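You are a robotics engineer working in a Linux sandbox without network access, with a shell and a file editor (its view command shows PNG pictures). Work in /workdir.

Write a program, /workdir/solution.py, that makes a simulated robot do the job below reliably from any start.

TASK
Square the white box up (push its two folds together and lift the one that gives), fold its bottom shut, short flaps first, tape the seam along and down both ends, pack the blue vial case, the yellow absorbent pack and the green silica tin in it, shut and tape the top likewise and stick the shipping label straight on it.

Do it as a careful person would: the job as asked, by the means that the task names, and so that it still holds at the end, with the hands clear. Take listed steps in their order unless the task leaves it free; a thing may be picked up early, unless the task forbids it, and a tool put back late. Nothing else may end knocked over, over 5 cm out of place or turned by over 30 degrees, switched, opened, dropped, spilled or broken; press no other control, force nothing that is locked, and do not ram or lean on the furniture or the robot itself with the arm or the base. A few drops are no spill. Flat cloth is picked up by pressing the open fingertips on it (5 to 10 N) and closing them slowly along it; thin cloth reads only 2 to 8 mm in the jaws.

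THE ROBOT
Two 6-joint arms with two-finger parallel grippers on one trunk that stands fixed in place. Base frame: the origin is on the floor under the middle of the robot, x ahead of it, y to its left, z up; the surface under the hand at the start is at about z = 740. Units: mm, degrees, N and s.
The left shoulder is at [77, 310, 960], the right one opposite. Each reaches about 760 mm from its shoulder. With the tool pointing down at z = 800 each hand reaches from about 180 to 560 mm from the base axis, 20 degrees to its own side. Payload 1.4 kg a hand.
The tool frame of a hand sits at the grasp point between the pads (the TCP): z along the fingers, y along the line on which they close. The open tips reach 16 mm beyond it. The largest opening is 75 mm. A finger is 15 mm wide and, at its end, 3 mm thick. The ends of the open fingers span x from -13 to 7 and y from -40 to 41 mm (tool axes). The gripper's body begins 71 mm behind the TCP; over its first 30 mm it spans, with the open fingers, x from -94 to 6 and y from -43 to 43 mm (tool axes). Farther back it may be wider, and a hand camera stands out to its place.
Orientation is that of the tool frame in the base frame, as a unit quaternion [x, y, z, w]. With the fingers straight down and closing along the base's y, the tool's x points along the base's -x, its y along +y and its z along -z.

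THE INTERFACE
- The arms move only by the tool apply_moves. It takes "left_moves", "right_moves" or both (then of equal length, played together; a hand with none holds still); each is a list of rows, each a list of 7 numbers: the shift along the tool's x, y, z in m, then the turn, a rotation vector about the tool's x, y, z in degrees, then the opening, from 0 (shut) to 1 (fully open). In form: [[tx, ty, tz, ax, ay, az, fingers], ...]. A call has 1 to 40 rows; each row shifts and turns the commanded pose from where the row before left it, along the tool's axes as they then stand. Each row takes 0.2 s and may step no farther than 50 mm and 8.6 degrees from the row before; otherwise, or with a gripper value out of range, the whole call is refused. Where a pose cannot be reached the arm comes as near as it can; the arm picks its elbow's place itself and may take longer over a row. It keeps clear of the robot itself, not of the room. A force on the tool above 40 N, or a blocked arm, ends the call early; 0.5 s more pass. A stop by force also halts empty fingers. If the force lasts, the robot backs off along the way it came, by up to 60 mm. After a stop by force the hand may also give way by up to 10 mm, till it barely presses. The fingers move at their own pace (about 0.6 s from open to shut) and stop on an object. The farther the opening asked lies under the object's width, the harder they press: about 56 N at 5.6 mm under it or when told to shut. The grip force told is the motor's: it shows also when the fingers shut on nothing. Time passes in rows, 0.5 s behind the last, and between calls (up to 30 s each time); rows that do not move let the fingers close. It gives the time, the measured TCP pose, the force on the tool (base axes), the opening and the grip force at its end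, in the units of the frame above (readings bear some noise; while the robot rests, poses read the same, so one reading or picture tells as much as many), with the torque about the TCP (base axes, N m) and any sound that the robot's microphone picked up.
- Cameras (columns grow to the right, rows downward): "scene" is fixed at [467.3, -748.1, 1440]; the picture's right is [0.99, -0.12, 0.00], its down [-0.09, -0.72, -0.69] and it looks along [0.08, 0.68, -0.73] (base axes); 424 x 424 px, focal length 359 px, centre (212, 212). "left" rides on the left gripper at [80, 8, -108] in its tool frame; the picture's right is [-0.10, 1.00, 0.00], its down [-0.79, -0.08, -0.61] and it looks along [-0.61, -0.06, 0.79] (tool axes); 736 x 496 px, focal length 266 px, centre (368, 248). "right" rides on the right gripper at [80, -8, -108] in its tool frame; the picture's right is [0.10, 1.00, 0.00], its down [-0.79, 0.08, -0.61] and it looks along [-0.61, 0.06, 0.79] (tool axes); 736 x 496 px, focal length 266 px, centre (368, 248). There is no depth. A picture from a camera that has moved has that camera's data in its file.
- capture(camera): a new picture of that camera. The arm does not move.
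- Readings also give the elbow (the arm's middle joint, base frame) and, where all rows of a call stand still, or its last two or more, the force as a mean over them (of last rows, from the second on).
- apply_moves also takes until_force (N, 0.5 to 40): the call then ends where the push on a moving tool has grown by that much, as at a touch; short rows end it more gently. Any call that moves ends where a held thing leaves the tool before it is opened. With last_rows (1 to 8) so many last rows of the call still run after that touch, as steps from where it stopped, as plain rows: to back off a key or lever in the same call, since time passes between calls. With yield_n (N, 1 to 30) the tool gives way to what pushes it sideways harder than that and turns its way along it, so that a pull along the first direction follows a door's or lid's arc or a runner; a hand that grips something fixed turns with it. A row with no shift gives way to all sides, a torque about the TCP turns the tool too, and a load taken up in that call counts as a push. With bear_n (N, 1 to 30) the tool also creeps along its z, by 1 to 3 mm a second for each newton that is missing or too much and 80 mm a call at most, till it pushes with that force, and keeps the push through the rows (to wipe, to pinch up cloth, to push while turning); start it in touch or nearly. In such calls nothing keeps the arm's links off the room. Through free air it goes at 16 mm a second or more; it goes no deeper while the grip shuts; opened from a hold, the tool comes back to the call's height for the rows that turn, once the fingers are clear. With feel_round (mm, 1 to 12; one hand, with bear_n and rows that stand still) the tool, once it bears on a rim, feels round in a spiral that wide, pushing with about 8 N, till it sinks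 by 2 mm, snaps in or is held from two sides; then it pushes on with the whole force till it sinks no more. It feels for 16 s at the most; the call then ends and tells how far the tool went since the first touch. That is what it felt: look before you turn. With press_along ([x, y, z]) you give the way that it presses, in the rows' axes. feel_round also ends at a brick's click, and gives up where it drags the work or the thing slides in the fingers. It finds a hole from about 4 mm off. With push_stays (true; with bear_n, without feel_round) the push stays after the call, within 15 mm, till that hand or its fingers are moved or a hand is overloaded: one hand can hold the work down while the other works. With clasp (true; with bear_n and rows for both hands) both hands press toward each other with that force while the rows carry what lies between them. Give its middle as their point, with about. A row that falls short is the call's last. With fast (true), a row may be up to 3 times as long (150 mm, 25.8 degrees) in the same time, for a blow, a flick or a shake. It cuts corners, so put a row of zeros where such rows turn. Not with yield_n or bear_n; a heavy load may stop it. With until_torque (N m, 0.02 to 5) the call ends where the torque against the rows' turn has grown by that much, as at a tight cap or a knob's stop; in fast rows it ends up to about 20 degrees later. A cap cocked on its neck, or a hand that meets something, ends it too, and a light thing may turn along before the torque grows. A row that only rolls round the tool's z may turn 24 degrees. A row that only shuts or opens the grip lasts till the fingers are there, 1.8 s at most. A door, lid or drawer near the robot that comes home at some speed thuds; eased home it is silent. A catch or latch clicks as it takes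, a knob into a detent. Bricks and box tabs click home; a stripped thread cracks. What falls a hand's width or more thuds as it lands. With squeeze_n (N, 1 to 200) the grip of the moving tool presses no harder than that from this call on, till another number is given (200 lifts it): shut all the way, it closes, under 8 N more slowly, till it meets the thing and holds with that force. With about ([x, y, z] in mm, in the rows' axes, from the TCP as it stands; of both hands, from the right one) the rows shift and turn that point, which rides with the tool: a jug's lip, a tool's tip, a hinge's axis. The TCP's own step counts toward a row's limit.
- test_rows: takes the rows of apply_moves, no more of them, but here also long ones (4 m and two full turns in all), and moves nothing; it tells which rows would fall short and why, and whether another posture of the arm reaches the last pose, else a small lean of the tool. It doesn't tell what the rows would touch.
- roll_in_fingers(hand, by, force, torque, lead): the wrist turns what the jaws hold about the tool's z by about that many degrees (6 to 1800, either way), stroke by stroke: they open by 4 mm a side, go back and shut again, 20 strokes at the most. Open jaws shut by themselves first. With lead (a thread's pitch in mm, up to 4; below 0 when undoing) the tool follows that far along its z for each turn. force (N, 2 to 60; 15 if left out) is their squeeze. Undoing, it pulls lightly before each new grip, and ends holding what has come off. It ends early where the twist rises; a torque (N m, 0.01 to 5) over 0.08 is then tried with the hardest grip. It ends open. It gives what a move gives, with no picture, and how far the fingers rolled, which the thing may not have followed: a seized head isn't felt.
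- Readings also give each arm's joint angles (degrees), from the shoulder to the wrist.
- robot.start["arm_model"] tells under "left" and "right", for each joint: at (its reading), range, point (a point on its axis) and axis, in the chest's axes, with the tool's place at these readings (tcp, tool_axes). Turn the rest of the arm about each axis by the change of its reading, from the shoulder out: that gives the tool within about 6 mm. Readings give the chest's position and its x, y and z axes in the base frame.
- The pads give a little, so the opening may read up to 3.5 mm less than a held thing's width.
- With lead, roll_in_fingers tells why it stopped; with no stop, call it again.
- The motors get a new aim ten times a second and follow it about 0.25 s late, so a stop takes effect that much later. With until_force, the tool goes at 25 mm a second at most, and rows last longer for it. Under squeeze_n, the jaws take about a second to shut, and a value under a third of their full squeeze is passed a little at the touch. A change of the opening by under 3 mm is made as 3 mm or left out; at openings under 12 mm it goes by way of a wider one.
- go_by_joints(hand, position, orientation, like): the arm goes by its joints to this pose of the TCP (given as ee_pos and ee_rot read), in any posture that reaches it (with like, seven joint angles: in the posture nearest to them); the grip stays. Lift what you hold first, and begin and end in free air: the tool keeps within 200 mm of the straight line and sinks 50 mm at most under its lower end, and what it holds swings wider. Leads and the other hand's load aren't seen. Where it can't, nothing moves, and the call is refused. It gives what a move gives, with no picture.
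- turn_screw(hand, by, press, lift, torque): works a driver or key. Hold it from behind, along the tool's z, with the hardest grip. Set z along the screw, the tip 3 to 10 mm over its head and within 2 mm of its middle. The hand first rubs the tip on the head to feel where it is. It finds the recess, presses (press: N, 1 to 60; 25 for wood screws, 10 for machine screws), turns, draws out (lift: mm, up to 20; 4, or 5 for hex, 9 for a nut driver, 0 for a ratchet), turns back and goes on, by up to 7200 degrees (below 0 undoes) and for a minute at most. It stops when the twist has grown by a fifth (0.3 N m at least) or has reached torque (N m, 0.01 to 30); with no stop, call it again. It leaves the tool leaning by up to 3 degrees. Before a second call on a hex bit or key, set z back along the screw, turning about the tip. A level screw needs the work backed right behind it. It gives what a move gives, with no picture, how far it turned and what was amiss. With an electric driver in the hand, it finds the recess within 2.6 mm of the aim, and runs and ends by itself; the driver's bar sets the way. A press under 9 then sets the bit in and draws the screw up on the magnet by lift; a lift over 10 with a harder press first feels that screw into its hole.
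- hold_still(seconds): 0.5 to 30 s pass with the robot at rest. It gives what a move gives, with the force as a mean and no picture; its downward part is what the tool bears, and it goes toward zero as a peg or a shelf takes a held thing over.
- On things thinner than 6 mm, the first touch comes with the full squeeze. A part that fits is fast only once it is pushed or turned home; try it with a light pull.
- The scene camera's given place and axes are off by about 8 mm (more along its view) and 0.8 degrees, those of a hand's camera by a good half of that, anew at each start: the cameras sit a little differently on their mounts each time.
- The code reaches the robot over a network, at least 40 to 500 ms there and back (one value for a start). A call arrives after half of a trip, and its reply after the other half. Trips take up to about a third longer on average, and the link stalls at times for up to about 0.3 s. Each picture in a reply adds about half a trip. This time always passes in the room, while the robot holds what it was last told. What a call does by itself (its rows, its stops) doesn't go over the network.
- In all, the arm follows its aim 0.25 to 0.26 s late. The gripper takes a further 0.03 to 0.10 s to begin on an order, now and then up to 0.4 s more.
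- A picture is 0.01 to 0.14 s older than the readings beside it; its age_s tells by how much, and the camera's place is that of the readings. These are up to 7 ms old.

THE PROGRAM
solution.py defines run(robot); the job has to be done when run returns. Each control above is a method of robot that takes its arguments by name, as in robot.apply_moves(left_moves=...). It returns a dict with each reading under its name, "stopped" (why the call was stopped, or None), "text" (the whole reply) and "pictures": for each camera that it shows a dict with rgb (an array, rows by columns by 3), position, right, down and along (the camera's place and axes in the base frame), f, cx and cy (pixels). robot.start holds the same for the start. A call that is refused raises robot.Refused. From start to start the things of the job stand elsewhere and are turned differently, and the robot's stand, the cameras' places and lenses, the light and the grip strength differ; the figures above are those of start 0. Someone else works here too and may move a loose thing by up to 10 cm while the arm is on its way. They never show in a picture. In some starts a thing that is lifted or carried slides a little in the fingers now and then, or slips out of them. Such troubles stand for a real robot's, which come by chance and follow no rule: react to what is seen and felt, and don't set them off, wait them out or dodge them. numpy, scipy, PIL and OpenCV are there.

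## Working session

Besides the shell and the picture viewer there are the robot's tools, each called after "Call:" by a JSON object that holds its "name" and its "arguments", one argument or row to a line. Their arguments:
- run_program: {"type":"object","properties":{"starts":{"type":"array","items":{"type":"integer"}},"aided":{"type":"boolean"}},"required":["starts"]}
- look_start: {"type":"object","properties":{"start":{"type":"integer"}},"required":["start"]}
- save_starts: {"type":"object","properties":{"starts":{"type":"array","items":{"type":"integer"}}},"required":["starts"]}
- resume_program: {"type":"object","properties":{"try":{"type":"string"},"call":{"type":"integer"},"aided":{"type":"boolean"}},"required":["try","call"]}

Start 0 reads:
clock: 0.0
left_ee_pos: [272.4, 450.3, 978.2]
left_ee_rot: [-0.003, 1.0, 0.005, 0.0]
left_force: [0.3, 0.4, 0.0]
left_ft_torque: [0.02, 0.01, 0.03]
left_grip_width: 75.0
left_gripper_force: 0.0
left_joint angles: [-30.1, 5.2, 0.0, 99.6, 74.9, 90.5, -29.8]
left_elbow: [98.0, 321.8, 1223.0]
right_ee_pos: [352.1, -179.1, 955.8]
right_ee_rot: [-0.002, 1.0, 0.003, 0.003]
right_force: [-1.1, -0.9, -0.2]
right_ft_torque: [0.0, -0.01, 0.03]
right_grip_width: 75.0
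right_gripper_force: 0.1
right_joint angles: [19.7, 18.5, 0.0, 88.4, 72.7, 89.7, 19.4]
right_elbow: [157.9, -264.9, 1209.9]
chest position: [-0.1, -0.0, 959.9]
chest axes: [[1.0, -0.0002, 0.0], [0.0002, 1.0, 0.0], [0.0, 0.0, 1.0]]
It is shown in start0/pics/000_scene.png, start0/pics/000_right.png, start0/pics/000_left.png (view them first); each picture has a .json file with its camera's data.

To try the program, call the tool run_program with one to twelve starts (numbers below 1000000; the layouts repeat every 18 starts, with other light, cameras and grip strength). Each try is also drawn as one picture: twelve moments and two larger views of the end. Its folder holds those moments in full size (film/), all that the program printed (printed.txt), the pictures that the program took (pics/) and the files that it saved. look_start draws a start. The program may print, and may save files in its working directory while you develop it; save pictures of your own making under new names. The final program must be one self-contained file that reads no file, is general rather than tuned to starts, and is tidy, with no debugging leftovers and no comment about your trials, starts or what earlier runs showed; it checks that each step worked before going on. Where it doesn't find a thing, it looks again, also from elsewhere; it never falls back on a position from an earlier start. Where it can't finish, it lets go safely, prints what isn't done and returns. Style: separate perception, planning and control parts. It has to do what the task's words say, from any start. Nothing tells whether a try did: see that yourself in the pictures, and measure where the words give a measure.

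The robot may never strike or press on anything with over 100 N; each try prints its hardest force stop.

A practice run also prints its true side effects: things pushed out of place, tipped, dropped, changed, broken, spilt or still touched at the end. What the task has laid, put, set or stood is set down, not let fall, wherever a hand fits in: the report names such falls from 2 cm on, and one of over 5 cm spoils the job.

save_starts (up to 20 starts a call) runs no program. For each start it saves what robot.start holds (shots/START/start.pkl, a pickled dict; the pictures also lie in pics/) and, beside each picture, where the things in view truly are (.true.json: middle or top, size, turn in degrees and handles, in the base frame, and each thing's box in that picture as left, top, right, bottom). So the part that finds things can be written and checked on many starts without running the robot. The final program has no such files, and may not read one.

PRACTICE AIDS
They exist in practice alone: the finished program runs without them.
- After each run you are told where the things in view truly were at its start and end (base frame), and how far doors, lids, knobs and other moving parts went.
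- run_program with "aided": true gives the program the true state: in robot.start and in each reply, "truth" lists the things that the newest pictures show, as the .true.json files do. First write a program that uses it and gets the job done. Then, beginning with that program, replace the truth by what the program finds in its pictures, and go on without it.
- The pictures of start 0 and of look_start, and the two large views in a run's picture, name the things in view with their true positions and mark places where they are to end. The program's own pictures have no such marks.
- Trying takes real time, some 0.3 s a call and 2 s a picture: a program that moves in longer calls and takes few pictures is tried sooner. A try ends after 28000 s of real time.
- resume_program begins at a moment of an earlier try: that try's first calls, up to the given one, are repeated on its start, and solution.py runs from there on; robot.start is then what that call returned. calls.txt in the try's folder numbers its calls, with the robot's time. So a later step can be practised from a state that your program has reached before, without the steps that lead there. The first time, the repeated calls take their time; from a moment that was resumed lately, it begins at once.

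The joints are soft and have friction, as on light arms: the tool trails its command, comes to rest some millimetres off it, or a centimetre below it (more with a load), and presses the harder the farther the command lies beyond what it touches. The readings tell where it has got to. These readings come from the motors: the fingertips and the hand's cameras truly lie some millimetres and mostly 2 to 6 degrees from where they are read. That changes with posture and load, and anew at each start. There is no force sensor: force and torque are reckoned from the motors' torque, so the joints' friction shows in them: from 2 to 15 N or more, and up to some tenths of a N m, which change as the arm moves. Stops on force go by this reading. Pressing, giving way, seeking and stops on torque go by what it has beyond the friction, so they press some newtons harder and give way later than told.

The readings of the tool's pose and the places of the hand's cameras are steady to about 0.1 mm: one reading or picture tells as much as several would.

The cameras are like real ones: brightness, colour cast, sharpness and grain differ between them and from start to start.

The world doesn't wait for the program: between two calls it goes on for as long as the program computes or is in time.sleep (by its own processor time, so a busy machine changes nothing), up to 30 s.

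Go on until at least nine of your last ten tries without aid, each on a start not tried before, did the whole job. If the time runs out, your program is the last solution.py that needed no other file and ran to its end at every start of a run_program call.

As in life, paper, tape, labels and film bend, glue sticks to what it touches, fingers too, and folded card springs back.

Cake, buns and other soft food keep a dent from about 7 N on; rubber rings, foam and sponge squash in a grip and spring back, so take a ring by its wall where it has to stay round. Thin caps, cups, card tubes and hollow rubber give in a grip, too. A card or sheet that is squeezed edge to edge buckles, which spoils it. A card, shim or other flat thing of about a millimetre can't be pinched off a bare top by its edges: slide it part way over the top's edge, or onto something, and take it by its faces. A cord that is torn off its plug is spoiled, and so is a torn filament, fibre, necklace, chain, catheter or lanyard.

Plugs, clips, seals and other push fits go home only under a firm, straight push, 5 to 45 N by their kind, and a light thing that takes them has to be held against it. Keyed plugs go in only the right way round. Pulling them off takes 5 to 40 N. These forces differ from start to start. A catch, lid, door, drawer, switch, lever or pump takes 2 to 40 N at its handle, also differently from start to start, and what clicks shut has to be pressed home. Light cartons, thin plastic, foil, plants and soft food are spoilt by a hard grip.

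```bash
cd /workdir; ls -laR . | head -50; cat start0/pics/*.json; nproc; free -g; python3 -V
```

```text
.:
total 16
drwxr-xr-x  4 agent agent 4096 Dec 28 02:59 .
drwxr-xr-x 22 root  root  4096 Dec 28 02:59 ..
drwxr-xr-x  2 agent agent 4096 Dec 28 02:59 pics
drwxr-xr-x  3 agent agent 4096 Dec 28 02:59 start0

./pics:
total 8
drwxr-xr-x 2 agent agent 4096 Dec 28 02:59 .
drwxr-xr-x 4 agent agent 4096 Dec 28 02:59 ..

./start0:
total 12
drwxr-xr-x 3 agent agent 4096 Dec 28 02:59 .
drwxr-xr-x 4 agent agent 4096 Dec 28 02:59 ..
drwxr-xr-x 2 agent agent 4096 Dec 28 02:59 pics

./start0/pics:
total 1400
drwxr-xr-x 2 agent agent   4096 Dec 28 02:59 .
drwxr-xr-x 3 agent agent   4096 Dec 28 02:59 ..
-rw-r--r-- 1 agent agent    197 Jan  1  1970 000_left.json
-rw-r--r-- 1 agent agent 541722 Jan  1  1970 000_left.png
-rw-r--r-- 1 agent agent    196 Jan  1  1970 000_right.json
-rw-r--r-- 1 agent agent 577588 Jan  1  1970 000_right.png
-rw-r--r-- 1 agent agent    197 Jan  1  1970 000_scene.json
-rw-r--r-- 1 agent agent 284130 Jan  1  1970 000_scene.png
{"position": [193.8, 456.3, 1086.5], "right": [0.0914, 0.9957, 0.0097], "down": [0.7883, -0.0783, 0.6102], "along": [0.6084, -0.0482, -0.7922], "f": 265.8, "cx": 368.0, "cy": 248.0, "age_s": 0.041}{"position": [272.4, -188.1, 1064.5], "right": [-0.1022, 0.9948, 0.0052], "down": [0.7843, 0.0773, 0.6155], "along": [0.6119, 0.067, -0.7881], "f": 265.8, "cx": 368.0, "cy": 248.0, "age_s": 0.022}{"position": [467.3, -748.1, 1440.0], "right": [0.9931, -0.1175, 0.0], "down": [-0.0853, -0.7212, -0.6874], "along": [0.0808, 0.6827, -0.7262], "f": 358.6, "cx": 212.0, "cy": 212.0, "age_s": 0.094}2
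               total        used        free      shared  buff/cache   available
Mem:               3           0           3           0           0           3
Swap:              0           0           0
Python 3.13.15
```

View /workdir/start0/pics/000_scene.png

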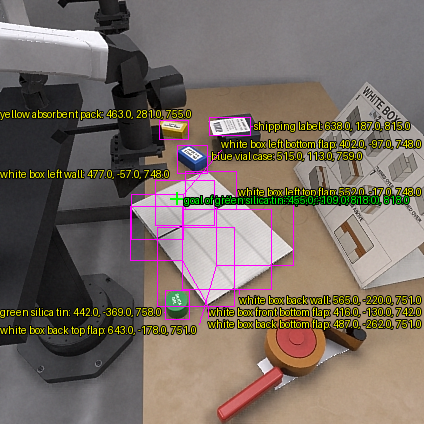

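View /workdir/start0/pics/000_right.png

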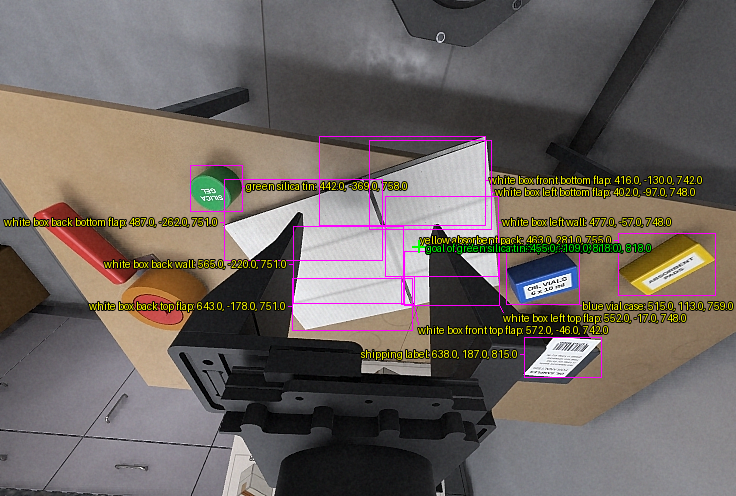

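View /workdir/start0/pics/000_left.png

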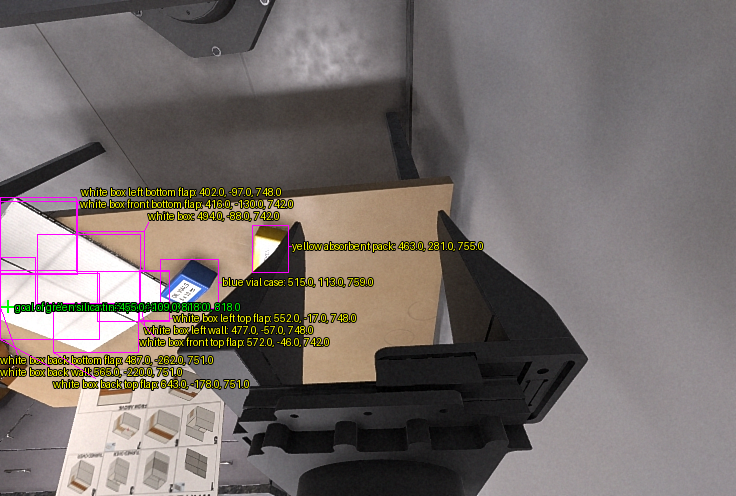

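Call:
{"name": "save_starts", "arguments": {
  "starts": [0,1,2,3,4,5,6,7,8,9,10,11,12,13,14,15,16,17]
}}

```text
shots/0: start.pkl, pics/000_scene.true.json, pics/000_right.true.json, pics/000_left.true.json
shots/1: start.pkl, pics/000_scene.true.json, pics/000_right.true.json, pics/000_left.true.json
shots/2: start.pkl, pics/000_scene.true.json, pics/000_right.true.json, pics/000_left.true.json
shots/3: start.pkl, pics/000_scene.true.json, pics/000_right.true.json, pics/000_left.true.json
shots/4: start.pkl, pics/000_scene.true.json, pics/000_right.true.json, pics/000_left.true.json
shots/5: start.pkl, pics/000_scene.true.json, pics/000_right.true.json, pics/000_left.true.json
shots/6: start.pkl, pics/000_scene.true.json, pics/000_right.true.json, pics/000_left.true.json
shots/7: start.pkl, pics/000_scene.true.json, pics/000_right.true.json, pics/000_left.true.json
shots/8: start.pkl, pics/000_scene.true.json, pics/000_right.true.json, pics/000_left.true.json
shots/9: start.pkl, pics/000_scene.true.json, pics/000_right.true.json, pics/000_left.true.json
shots/10: start.pkl, pics/000_scene.true.json, pics/000_right.true.json, pics/000_left.true.json
shots/11: start.pkl, pics/000_scene.true.json, pics/000_right.true.json, pics/000_left.true.json
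shots/12: start.pkl, pics/000_scene.true.json, pics/000_right.true.json, pics/000_left.true.json
shots/13: start.pkl, pics/000_scene.true.json, pics/000_right.true.json, pics/000_left.true.json
shots/14: start.pkl, pics/000_scene.true.json, pics/000_right.true.json, pics/000_left.true.json
shots/15: start.pkl, pics/000_scene.true.json, pics/000_right.true.json, pics/000_left.true.json
shots/16: start.pkl, pics/000_scene.true.json, pics/000_right.true.json, pics/000_left.true.json
shots/17: start.pkl, pics/000_scene.true.json, pics/000_right.true.json, pics/000_left.true.json
```

```bash
cd /workdir; ls -R shots | head -40; ls pics | head; cat shots/0/*/*scene*.true.json shots/0/*scene*.true.json 2>/dev/null
```

```text
shots:
0
1
10
11
12
13
14
15
16
17
2
3
4
5
6
7
8
9

shots/0:
pics
start.pkl

shots/0/pics:
000_left.json
000_left.png
000_left.true.json
000_right.json
000_right.png
000_right.true.json
000_scene.json
000_scene.png
000_scene.true.json

shots/1:
pics
start.pkl

shots/1/pics:
{"time_s": 0.0, "things": [{"name": "white box", "centre": [494.0, -88.0, 742.0], "size": [220.0, 101.0, 4.0], "yaw": -62.0, "tilt": 0, "foot_top_z": [740.0, 744.0]}, {"name": "blue vial case", "centre": [515.0, 113.0, 759.0], "size": [85.0, 50.0, 38.0], "yaw": 126.0, "tilt": 0, "foot_top_z": [740.0, 778.0], "box": [177, 145, 207, 173]}, {"name": "white box inside", "top": [455.0, -109.0, 818.0], "size": [208.0, 138.0], "yaw": -62.0}, {"name": "yellow absorbent pack", "centre": [463.0, 281.0, 755.0], "size": [90.0, 52.0, 30.0], "yaw": 157.0, "tilt": 0, "foot_top_z": [740.0, 770.0], "box": [159, 120, 188, 139]}, {"name": "green silica tin", "centre": [442.0, -369.0, 758.0], "size": [48.0, 48.0, 36.0], "yaw": -77.0, "tilt": 0, "foot_top_z": [740.0, 776.0], "box": [165, 290, 189, 319]},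 {"name": "shipping label", "centre": [638.0, 187.0, 815.0], "size": [76.0, 114.0, 0.0], "yaw": -85.0, "tilt": 0, "foot_top_z": [814.0, 816.0], "box": [209, 117, 250, 135]}, {"name": "white box front bottom flap", "centre": [416.0, -130.0, 742.0], "handles": [[373.0, -113.0, 742.0]], "moves": "turns", "axis": [-0.47, 0.88, 0.0], "pivot": [449.0, -112.0, 742.0], "now": 0.0, "shut_open": [90.0, 0.0], "box": [130, 206, 182, 260]}, {"name": "white box left bottom flap", "centre": [402.0, -97.0, 748.0], "handles": [[388.0, -132.0, 749.0]], "moves": "turns", "axis": [0.47, -0.88, 0.03], "pivot": [436.0, -79.0, 748.0], "now": 0.0, "shut_open": [90.0, 0.0], "box": [131, 194, 183, 239]}, {"name": "white box back bottom flap", "centre": [487.0, -262.0, 751.0], "handles": [[477.0, -307.0, 751.0]], "moves": "turns", "axis": [0.47, -0.88, 0.0], "pivot": [520.0, -244.0, 751.0], "now": 0.0, "shut_open": [90.0, 0.0], "box": [157, 227, 234, 306]}, {"name": "white box left wall", "centre": [477.0, -57.0, 748.0], "moves": "turns", "axis": [-0.88, -0.47, 0.0], "pivot": [513.0, -123.0, 749.0], "now": 2.0, "shut_open": [90.0, 0.0], "box": [155, 180, 214, 225]}, {"name": "white box back wall", "centre": [565.0, -220.0, 751.0], "moves": "turns", "axis": [-0.88, -0.47, 0.0], "pivot": [617.0, -317.0, 749.0], "now": 178.0, "shut_open": [90.0, 0.0], "box": [182, 209, 271, 289]}, {"name": "white box left top flap", "centre": [552.0, -17.0, 748.0], "handles": [[578.0, -3.0, 748.0]], "moves": "turns", "axis": [-0.47, 0.88, -0.03], "pivot": [518.0, -35.0, 748.0], "now": 0.0, "shut_open": [90.0, 0.0], "box": [185, 171, 236, 209]}, {"name": "white box front top flap", "centre": [572.0, -46.0, 742.0], "handles": [[598.0, -32.0, 742.0]], "moves": "turns", "axis": [0.47, -0.88, 0.0], "pivot": [539.0, -64.0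, 742.0], "now": 0.0, "shut_open": [90.0, 0.0]}, {"name": "white box back top flap", "centre": [643.0, -178.0, 751.0], "handles": [[669.0, -164.0, 751.0]], "moves": "turns", "axis": [-0.47, 0.88, 0.0], "pivot": [609.0, -196.0, 751.0], "now": 0.0, "shut_open": [90.0, 0.0], "box": [216, 198, 293, 265]}]}
```

```bash
cd /workdir; python3 -c "
import pickle, json
s=pickle.load(open('shots/0/start.pkl','rb'))
for k,v in s.items():
    if k=='pictures':
        for c,p in v.items(): print(c,{a:(b if a!='rgb' else b.shape) for a,b in p.items()})
    else: print(k,':',v)
for i in range(18):
    print('---',i)
    seen={}
    for c in ['scene','right','left']:
        for t in json.load(open(f'shots/{i}/pics/000_{c}.true.json'))['things']:
            seen.setdefault(t['name'],t)
    for n,t in seen.items():
        if 'flap' in n or 'wall' in n: continue
        print('  ',n,t.get('centre',t.get('top')),t['size'],t['yaw'],t['tilt'] if 'tilt' in t else '')
    print('  ',[n[10:] for n in seen if 'flap' in n or 'wall' in n])
"
```

```text
stopped : None
text : clock: 0.0
left_ee_pos: [272.4, 450.3, 978.2]
left_ee_rot: [-0.003, 1.0, 0.005, 0.0]
left_force: [0.3, 0.4, 0.0]
left_ft_torque: [0.02, 0.01, 0.03]
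left_grip_width: 75.0
left_gripper_force: 0.0
left_joint angles: [-30.1, 5.2, 0.0, 99.6, 74.9, 90.5, -29.8]
left_elbow: [98.0, 321.8, 1223.0]
right_ee_pos: [352.1, -179.1, 955.8]
right_ee_rot: [-0.002, 1.0, 0.003, 0.003]
right_force: [-1.1, -0.9, -0.2]
right_ft_torque: [0.0, -0.01, 0.03]
right_grip_width: 75.0
right_gripper_force: 0.1
right_joint angles: [19.7, 18.5, 0.0, 88.4, 72.7, 89.7, 19.4]
right_elbow: [157.9, -264.9, 1209.9]
chest position: [-0.1, -0.0, 959.9]
chest axes: [[1.0, -0.0002, 0.0], [0.0002, 1.0, 0.0], [0.0, 0.0, 1.0]]
clock : 0.0
left_ee_pos : [272.4, 450.3, 978.2]
left_ee_rot : [-0.003, 1.0, 0.005, 0.0]
left_force : [0.3, 0.4, 0.0]
left_ft_torque : [0.02, 0.01, 0.03]
left_grip_width : 75.0
left_gripper_force : 0.0
left_joint angles : [-30.1, 5.2, 0.0, 99.6, 74.9, 90.5, -29.8]
left_elbow : [98.0, 321.8, 1223.0]
right_ee_pos : [352.1, -179.1, 955.8]
right_ee_rot : [-0.002, 1.0, 0.003, 0.003]
right_force : [-1.1, -0.9, -0.2]
right_ft_torque : [0.0, -0.01, 0.03]
right_grip_width : 75.0
right_gripper_force : 0.1
right_joint angles : [19.7, 18.5, 0.0, 88.4, 72.7, 89.7, 19.4]
right_elbow : [157.9, -264.9, 1209.9]
chest position : [-0.1, -0.0, 959.9]
chest axes : [[1.0, -0.0002, 0.0], [0.0002, 1.0, 0.0], [0.0, 0.0, 1.0]]
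scene {'position': array([ 467.3, -748.1, 1440. ]), 'right': array([ 0.9931, -0.1175,  0.    ]), 'down': array([-0.0853, -0.7212, -0.6874]), 'along': array([ 0.0808,  0.6827, -0.7262]), 'f': 358.6, 'cx': 212.0, 'cy': 212.0, 'age_s': 0.094, 'rgb': (424, 424, 3)}
right {'position': array([ 272.4, -188.1, 1064.5]), 'right': array([-0.1022,  0.9948,  0.0052]), 'down': array([0.7843, 0.0773, 0.6155]), 'along': array([ 0.6119,  0.067 , -0.7881]), 'f': 265.8, 'cx': 368.0, 'cy': 248.0, 'age_s': 0.022, 'rgb': (496, 736, 3)}
left {'position': array([ 193.8,  456.3, 1086.5]), 'right': array([0.0914, 0.9957, 0.0097]), 'down': array([ 0.7883, -0.0783,  0.6102]), 'along': array([ 0.6084, -0.0482, -0.7922]), 'f': 265.8, 'cx': 368.0, 'cy': 248.0, 'age_s': 0.041, 'rgb': (496, 736, 3)}
arm_model : {'left': {'at': [-30.13, 5.17, 0.0, 99.63, 74.94, 90.55, -29.79], 'range': [[-148.0, 173.0], [-88.0, 118.0], [0.0, 0.0], [2.0, 175.0], [-88.0, 88.0], [2.0, 178.0], [-118.0, 118.0]], 'point': [[60.0, 300.0, -40.9], [77.3, 310.0, 0.0], [77.3, 310.0, 0.0], [97.9, 322.0, 262.9], [316.0, 448.6, 258.4], [350.5, 468.6, 184.5], [316.3, 449.1, 149.1]], 'axis': [[0.0, 0.0, -1.0], [-0.502, 0.8649, 0.0], [0.0, 0.0, 0.0], [-0.502, 0.8649, 0.0], [-0.502, 0.8649, 0.0], [0.8649, 0.502, 0.0046], [0.0008, -0.0106, 0.9999]], 'slides': [False, False, False, False, False, False, False], 'tcp': [272.2, 450.3, 18.1], 'tool_axes': [[-1.0, -0.0059, 0.0008], [-0.0059, 0.9999, 0.0106], [-0.0008, 0.0106, -0.9999]]}, 'right': {'at': [19.67, 18.54, 0.0, 88.41, 72.69, 89.75, 19.41], 'range': [[-148.0, 173.0], [-88.0, 118.0], [0.0, 0.0], [2.0, 175.0], [-88.0, 88.0], [2.0, 178.0], [-118.0, 118.0]], 'point': [[60.0, -300.0, -40.9], [78.8, -293.2, 0.0], [78.8, -293.2, 0.0], [157.9, -265.0, 250.3], [395.0, -180.2, 236.3], [432.7,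 -166.8, 162.5], [395.6, -179.9, 127.0]], 'axis': [[0.0, 0.0, 1.0], [-0.3366, 0.9416, 0.0], [0.0, 0.0, 0.0], [-0.3366, 0.9416, 0.0], [-0.3366, 0.9416, 0.0], [-0.9416, -0.3366, -0.0063], [0.0044, 0.0063, -1.0]], 'slides': [False, False, False, False, False, False, False], 'tcp': [352.2, -179.2, -4.2], 'tool_axes': [[-1.0, -0.0045, -0.0045], [-0.0046, 1.0, 0.0063], [0.0044, 0.0063, -1.0]]}}
--- 0
   white box [494.0, -88.0, 742.0] [220.0, 101.0, 4.0] -62.0 0
   blue vial case [515.0, 113.0, 759.0] [85.0, 50.0, 38.0] 126.0 0
   white box inside [455.0, -109.0, 818.0] [208.0, 138.0] -62.0 
   yellow absorbent pack [463.0, 281.0, 755.0] [90.0, 52.0, 30.0] 157.0 0
   green silica tin [442.0, -369.0, 758.0] [48.0, 48.0, 36.0] -77.0 0
   shipping label [638.0, 187.0, 815.0] [76.0, 114.0, 0.0] -85.0 0
   ['front bottom flap', 'left bottom flap', 'back bottom flap', 'left wall', 'back wall', 'left top flap', 'front top flap', 'back top flap']
--- 1
   white box [521.0, 4.0, 742.0] [220.0, 101.0, 4.0] -98.0 0
   blue vial case [455.0, 375.0, 759.0] [85.0, 50.0, 38.0] 42.0 0
   white box inside [477.0, 10.0, 818.0] [208.0, 138.0] -98.0 
   yellow absorbent pack [450.0, 214.0, 755.0] [90.0, 52.0, 30.0] -142.0 0
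   green silica tin [444.0, -349.0, 758.0] [48.0, 48.0, 36.0] -124.0 0
   shipping label [738.0, 274.0, 815.0] [76.0, 114.0, 0.0] -89.0 0
   ['back bottom flap', 'right bottom flap', 'front bottom flap', 'left bottom flap', 'back wall', 'right wall', 'left wall', 'back top flap', 'right top flap', 'front top flap']
--- 2
   white box [479.0, -13.0, 742.0] [220.0, 101.0, 4.0] -67.0 0
   blue vial case [423.0, 171.0, 759.0] [85.0, 50.0, 38.0] 1.0 0
   white box inside [437.0, -30.0, 818.0] [208.0, 138.0] -67.0 
   yellow absorbent pack [462.0, 286.0, 755.0] [90.0, 52.0, 30.0] 118.0 0
   green silica tin [464.0, -350.0, 758.0] [48.0, 48.0, 36.0] -80.0 0
   shipping label [583.0, 311.0, 815.0] [76.0, 114.0, 0.0] -76.0 0
   ['front bottom flap', 'left bottom flap', 'back bottom flap', 'right bottom flap', 'left wall', 'back wall', 'right wall', 'left top flap', 'front top flap', 'back top flap']
--- 3
   white box [479.0, 126.0, 742.0] [220.0, 101.0, 4.0] -80.0 0
   blue vial case [466.0, 339.0, 759.0] [85.0, 50.0, 38.0] 81.0 0
   white box inside [435.0, 118.0, 818.0] [208.0, 138.0] -80.0 
   yellow absorbent pack [543.0, 507.0, 755.0] [90.0, 52.0, 30.0] -157.0 0
   green silica tin [482.0, -202.0, 758.0] [48.0, 48.0, 36.0] -80.0 0
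   shipping label [663.0, 347.0, 815.0] [76.0, 114.0, 0.0] -121.0 0
   label feeder [685.0, 333.0, 777.0] [120.0, 118.0, 75.0] -121.0 0
   ['back bottom flap', 'front bottom flap', 'left bottom flap', 'back wall', 'left wall', 'left top flap', 'back top flap', 'front top flap']
--- 4
   white box [495.0, -25.0, 742.0] [220.0, 101.0, 4.0] -90.0 0
   blue vial case [490.0, 277.0, 759.0] [85.0, 50.0, 38.0] 91.0 0
   white box inside [450.0, -25.0, 818.0] [208.0, 138.0] -90.0 
   yellow absorbent pack [490.0, 149.0, 755.0] [90.0, 52.0, 30.0] -100.0 0
   green silica tin [400.0, -365.0, 758.0] [48.0, 48.0, 36.0] -90.0 0
   shipping label [615.0, 240.0, 815.0] [76.0, 114.0, 0.0] -90.0 0
   label feeder [641.0, 240.0, 777.0] [120.0, 118.0, 75.0] -90.0 0
   ['back bottom flap', 'right bottom flap', 'front bottom flap', 'left bottom flap', 'back wall', 'left wall', 'right wall', 'left top flap', 'back top flap']
--- 5
   blue vial case [534.0, 458.0, 759.0] [85.0, 50.0, 38.0] 82.0 0
   white box inside [396.0, 45.0, 818.0] [208.0, 138.0] -107.0 
   yellow absorbent pack [338.0, 268.0, 755.0] [90.0, 52.0, 30.0] 180.0 0
   green silica tin [335.0, -242.0, 758.0] [48.0, 48.0, 36.0] -113.0 0
   shipping label [591.0, 262.0, 815.0] [76.0, 114.0, 0.0] -60.0 0
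   label feeder [614.0, 275.0, 777.0] [120.0, 118.0, 75.0] -60.0 0
   ['back bottom flap', 'right bottom flap', 'front bottom flap', 'back wall', 'left bottom flap', 'left wall', 'back top flap', 'right top flap', 'front top flap', 'left top flap']
--- 6
   blue vial case [594.0, 175.0, 759.0] [85.0, 50.0, 38.0] -166.0 0
   white box inside [400.0, 25.0, 818.0] [208.0, 138.0] -90.0 
   yellow absorbent pack [339.0, 218.0, 755.0] [90.0, 52.0, 30.0] 116.0 0
   green silica tin [350.0, -315.0, 758.0] [48.0, 48.0, 36.0] -90.0 0
   shipping label [565.0, 290.0, 815.0] [76.0, 114.0, 0.0] -90.0 0
   red tape gun [479.0, -396.0, 769.0] [307.0, 125.0, 58.0] 10.0 0
   label feeder [591.0, 290.0, 777.0] [120.0, 118.0, 75.0] -90.0 0
   ['back bottom flap', 'back wall', 'right wall', 'front bottom flap', 'left bottom flap', 'back top flap', 'left wall', 'front top flap', 'left top flap']
--- 7
   white box [489.0, 38.0, 742.0] [220.0, 101.0, 4.0] -109.0 0
   blue vial case [489.0, 252.0, 759.0] [85.0, 50.0, 38.0] 105.0 0
   white box inside [446.0, 53.0, 818.0] [208.0, 138.0] -109.0 
   yellow absorbent pack [377.0, 250.0, 755.0] [90.0, 52.0, 30.0] -12.0 0
   green silica tin [418.0, -256.0, 758.0] [48.0, 48.0, 36.0] -96.0 0
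   shipping label [611.0, 263.0, 815.0] [76.0, 114.0, 0.0] -80.0 0
   label feeder [636.0, 268.0, 777.0] [120.0, 118.0, 75.0] -80.0 0
   ['back bottom flap', 'right bottom flap', 'front bottom flap', 'back wall', 'left bottom flap', 'left wall', 'back top flap', 'front top flap', 'left top flap']
--- 8
   blue vial case [363.0, 235.0, 759.0] [85.0, 50.0, 38.0] -110.0 0
   white box inside [422.0, 5.0, 818.0] [208.0, 138.0] -112.0 
   yellow absorbent pack [465.0, 427.0, 755.0] [90.0, 52.0, 30.0] -24.0 0
   green silica tin [313.0, -289.0, 758.0] [48.0, 48.0, 36.0] -86.0 0
   shipping label [485.0, 254.0, 815.0] [76.0, 114.0, 0.0] -72.0 0
   label feeder [510.0, 263.0, 777.0] [120.0, 118.0, 75.0] -72.0 0
   ['back bottom flap', 'right bottom flap', 'front bottom flap', 'left bottom flap', 'back wall', 'right wall', 'left wall', 'back top flap', 'right top flap', 'front top flap']
--- 9
   white box [469.0, -30.0, 742.0] [220.0, 101.0, 4.0] -100.0 0
   blue vial case [522.0, 163.0, 759.0] [85.0, 50.0, 38.0] -77.0 0
   white box inside [425.0, -23.0, 818.0] [208.0, 138.0] -100.0 
   yellow absorbent pack [420.0, 164.0, 755.0] [90.0, 52.0, 30.0] -8.0 0
   green silica tin [500.0, -321.0, 758.0] [48.0, 48.0, 36.0] -121.0 0
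   shipping label [586.0, 293.0, 815.0] [76.0, 114.0, 0.0] -76.0 0
   ['back bottom flap', 'front bottom flap', 'back wall', 'left bottom flap', 'left wall', 'back top flap', 'front top flap', 'left top flap']
--- 10
   blue vial case [511.0, 359.0, 759.0] [85.0, 50.0, 38.0] 153.0 0
   white box inside [504.0, 69.0, 818.0] [208.0, 138.0] -111.0 
   yellow absorbent pack [439.0, 251.0, 755.0] [90.0, 52.0, 30.0] 165.0 0
   green silica tin [420.0, -279.0, 758.0] [48.0, 48.0, 36.0] -77.0 0
   shipping label [726.0, 295.0, 815.0] [76.0, 114.0, 0.0] -93.0 0
   ['right bottom flap', 'back bottom flap', 'right wall', 'back wall', 'front bottom flap', 'right top flap', 'back top flap', 'left bottom flap', 'left wall', 'front top flap', 'left top flap']
--- 11
   white box [522.0, 157.0, 742.0] [220.0, 101.0, 4.0] -80.0 0
   blue vial case [495.0, 439.0, 759.0] [85.0, 50.0, 38.0] -166.0 0
   white box inside [478.0, 149.0, 818.0] [208.0, 138.0] -80.0 
   yellow absorbent pack [380.0, 366.0, 755.0] [90.0, 52.0, 30.0] -58.0 0
   green silica tin [520.0, -168.0, 758.0] [48.0, 48.0, 36.0] -86.0 0
   shipping label [627.0, 423.0, 815.0] [76.0, 114.0, 0.0] -80.0 0
   label feeder [652.0, 427.0, 777.0] [120.0, 118.0, 75.0] -80.0 0
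   ['back bottom flap', 'right bottom flap', 'front bottom flap', 'left bottom flap', 'back wall', 'right wall', 'left wall', 'back top flap', 'front top flap']
--- 12
   white box [445.0, -75.0, 742.0] [220.0, 101.0, 4.0] -90.0 0
   blue vial case [428.0, 196.0, 759.0] [85.0, 50.0, 38.0] 84.0 0
   white box inside [400.0, -75.0, 818.0] [208.0, 138.0] -90.0 
   yellow absorbent pack [333.0, 262.0, 755.0] [90.0, 52.0, 30.0] -173.0 0
   green silica tin [350.0, -415.0, 758.0] [48.0, 48.0, 36.0] -90.0 0
   shipping label [565.0, 190.0, 815.0] [76.0, 114.0, 0.0] -90.0 0
   ['front bottom flap', 'back bottom flap', 'left bottom flap', 'right bottom flap', 'back wall', 'left wall', 'right wall', 'front top flap', 'back top flap', 'left top flap']
--- 13
   white box [446.0, 158.0, 742.0] [220.0, 101.0, 4.0] -92.0 0
   blue vial case [506.0, 449.0, 759.0] [85.0, 50.0, 38.0] 71.0 0
   white box inside [402.0, 160.0, 818.0] [208.0, 138.0] -92.0 
   yellow absorbent pack [381.0, 355.0, 755.0] [90.0, 52.0, 30.0] 88.0 0
   green silica tin [397.0, -228.0, 758.0] [48.0, 48.0, 36.0] -85.0 0
   shipping label [638.0, 315.0, 815.0] [76.0, 114.0, 0.0] -94.0 0
   red tape gun [578.0, -275.0, 769.0] [307.0, 125.0, 58.0] 27.0 0
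   ['back bottom flap', 'back wall', 'front bottom flap', 'left bottom flap', 'back top flap', 'left wall', 'front top flap', 'left top flap']
--- 14
   white box [455.0, -44.0, 742.0] [220.0, 101.0, 4.0] -83.0 0
   blue vial case [514.0, 340.0, 759.0] [85.0, 50.0, 38.0] 24.0 0
   white box inside [410.0, -49.0, 818.0] [208.0, 138.0] -83.0 
   yellow absorbent pack [352.0, 200.0, 755.0] [90.0, 52.0, 30.0] -90.0 0
   green silica tin [313.0, -320.0, 758.0] [48.0, 48.0, 36.0] -84.0 0
   shipping label [446.0, 176.0, 815.0] [76.0, 114.0, 0.0] -99.0 0
   label feeder [472.0, 172.0, 777.0] [120.0, 118.0, 75.0] -99.0 0
   ['front bottom flap', 'back bottom flap', 'left bottom flap', 'back wall', 'left wall', 'front top flap', 'left top flap', 'back top flap']
--- 15
   white box [445.0, 125.0, 742.0] [220.0, 101.0, 4.0] -90.0 0
   blue vial case [632.0, 219.0, 759.0] [85.0, 50.0, 38.0] 148.0 0
   white box inside [400.0, 125.0, 818.0] [208.0, 138.0] -90.0 
   yellow absorbent pack [339.0, 291.0, 755.0] [90.0, 52.0, 30.0] -93.0 0
   green silica tin [350.0, -215.0, 758.0] [48.0, 48.0, 36.0] -90.0 0
   shipping label [565.0, 390.0, 815.0] [76.0, 114.0, 0.0] -90.0 0
   ['back bottom flap', 'right bottom flap', 'left bottom flap', 'back wall', 'front bottom flap', 'right wall', 'left wall', 'back top flap', 'left top flap', 'front top flap']
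--- 16
   blue vial case [437.0, 341.0, 759.0] [85.0, 50.0, 38.0] -73.0 0
   white box inside [447.0, -62.0, 818.0] [208.0, 138.0] -107.0 
   yellow absorbent pack [385.0, 146.0, 755.0] [90.0, 52.0, 30.0] 150.0 0
   green silica tin [390.0, -367.0, 758.0] [48.0, 48.0, 36.0] -58.0 0
   shipping label [706.0, 212.0, 815.0] [76.0, 114.0, 0.0] -106.0 0
   ['back bottom flap', 'front bottom flap', 'right bottom flap', 'left bottom flap', 'back wall', 'right wall', 'left wall', 'back top flap', 'right top flap', 'front top flap', 'left top flap']
--- 17
   blue vial case [435.0, 223.0, 759.0] [85.0, 50.0, 38.0] -177.0 0
   white box inside [404.0, -47.0, 818.0] [208.0, 138.0] -103.0 
   yellow absorbent pack [318.0, 228.0, 755.0] [90.0, 52.0, 30.0] -69.0 0
   green silica tin [348.0, -351.0, 758.0] [48.0, 48.0, 36.0] -92.0 0
   shipping label [570.0, 182.0, 815.0] [76.0, 114.0, 0.0] -77.0 0
   ['back bottom flap', 'front bottom flap', 'left bottom flap', 'right bottom flap', 'back wall', 'left wall', 'right wall', 'back top flap', 'front top flap', 'left top flap', 'right top flap']
```

```bash
cd /workdir; mkdir -p v; python3 -c "
from PIL import Image
for k in range(2):
    W=Image.new('RGB',(424*3,424*3))
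    for i in range(9):
        W.paste(Image.open(f'shots/{i+9*k}/pics/000_scene.png'),((i%3)*424,(i//3)*424))
    W.save(f'v/scenes{k}.png')
"
```

```text
(no output)
```

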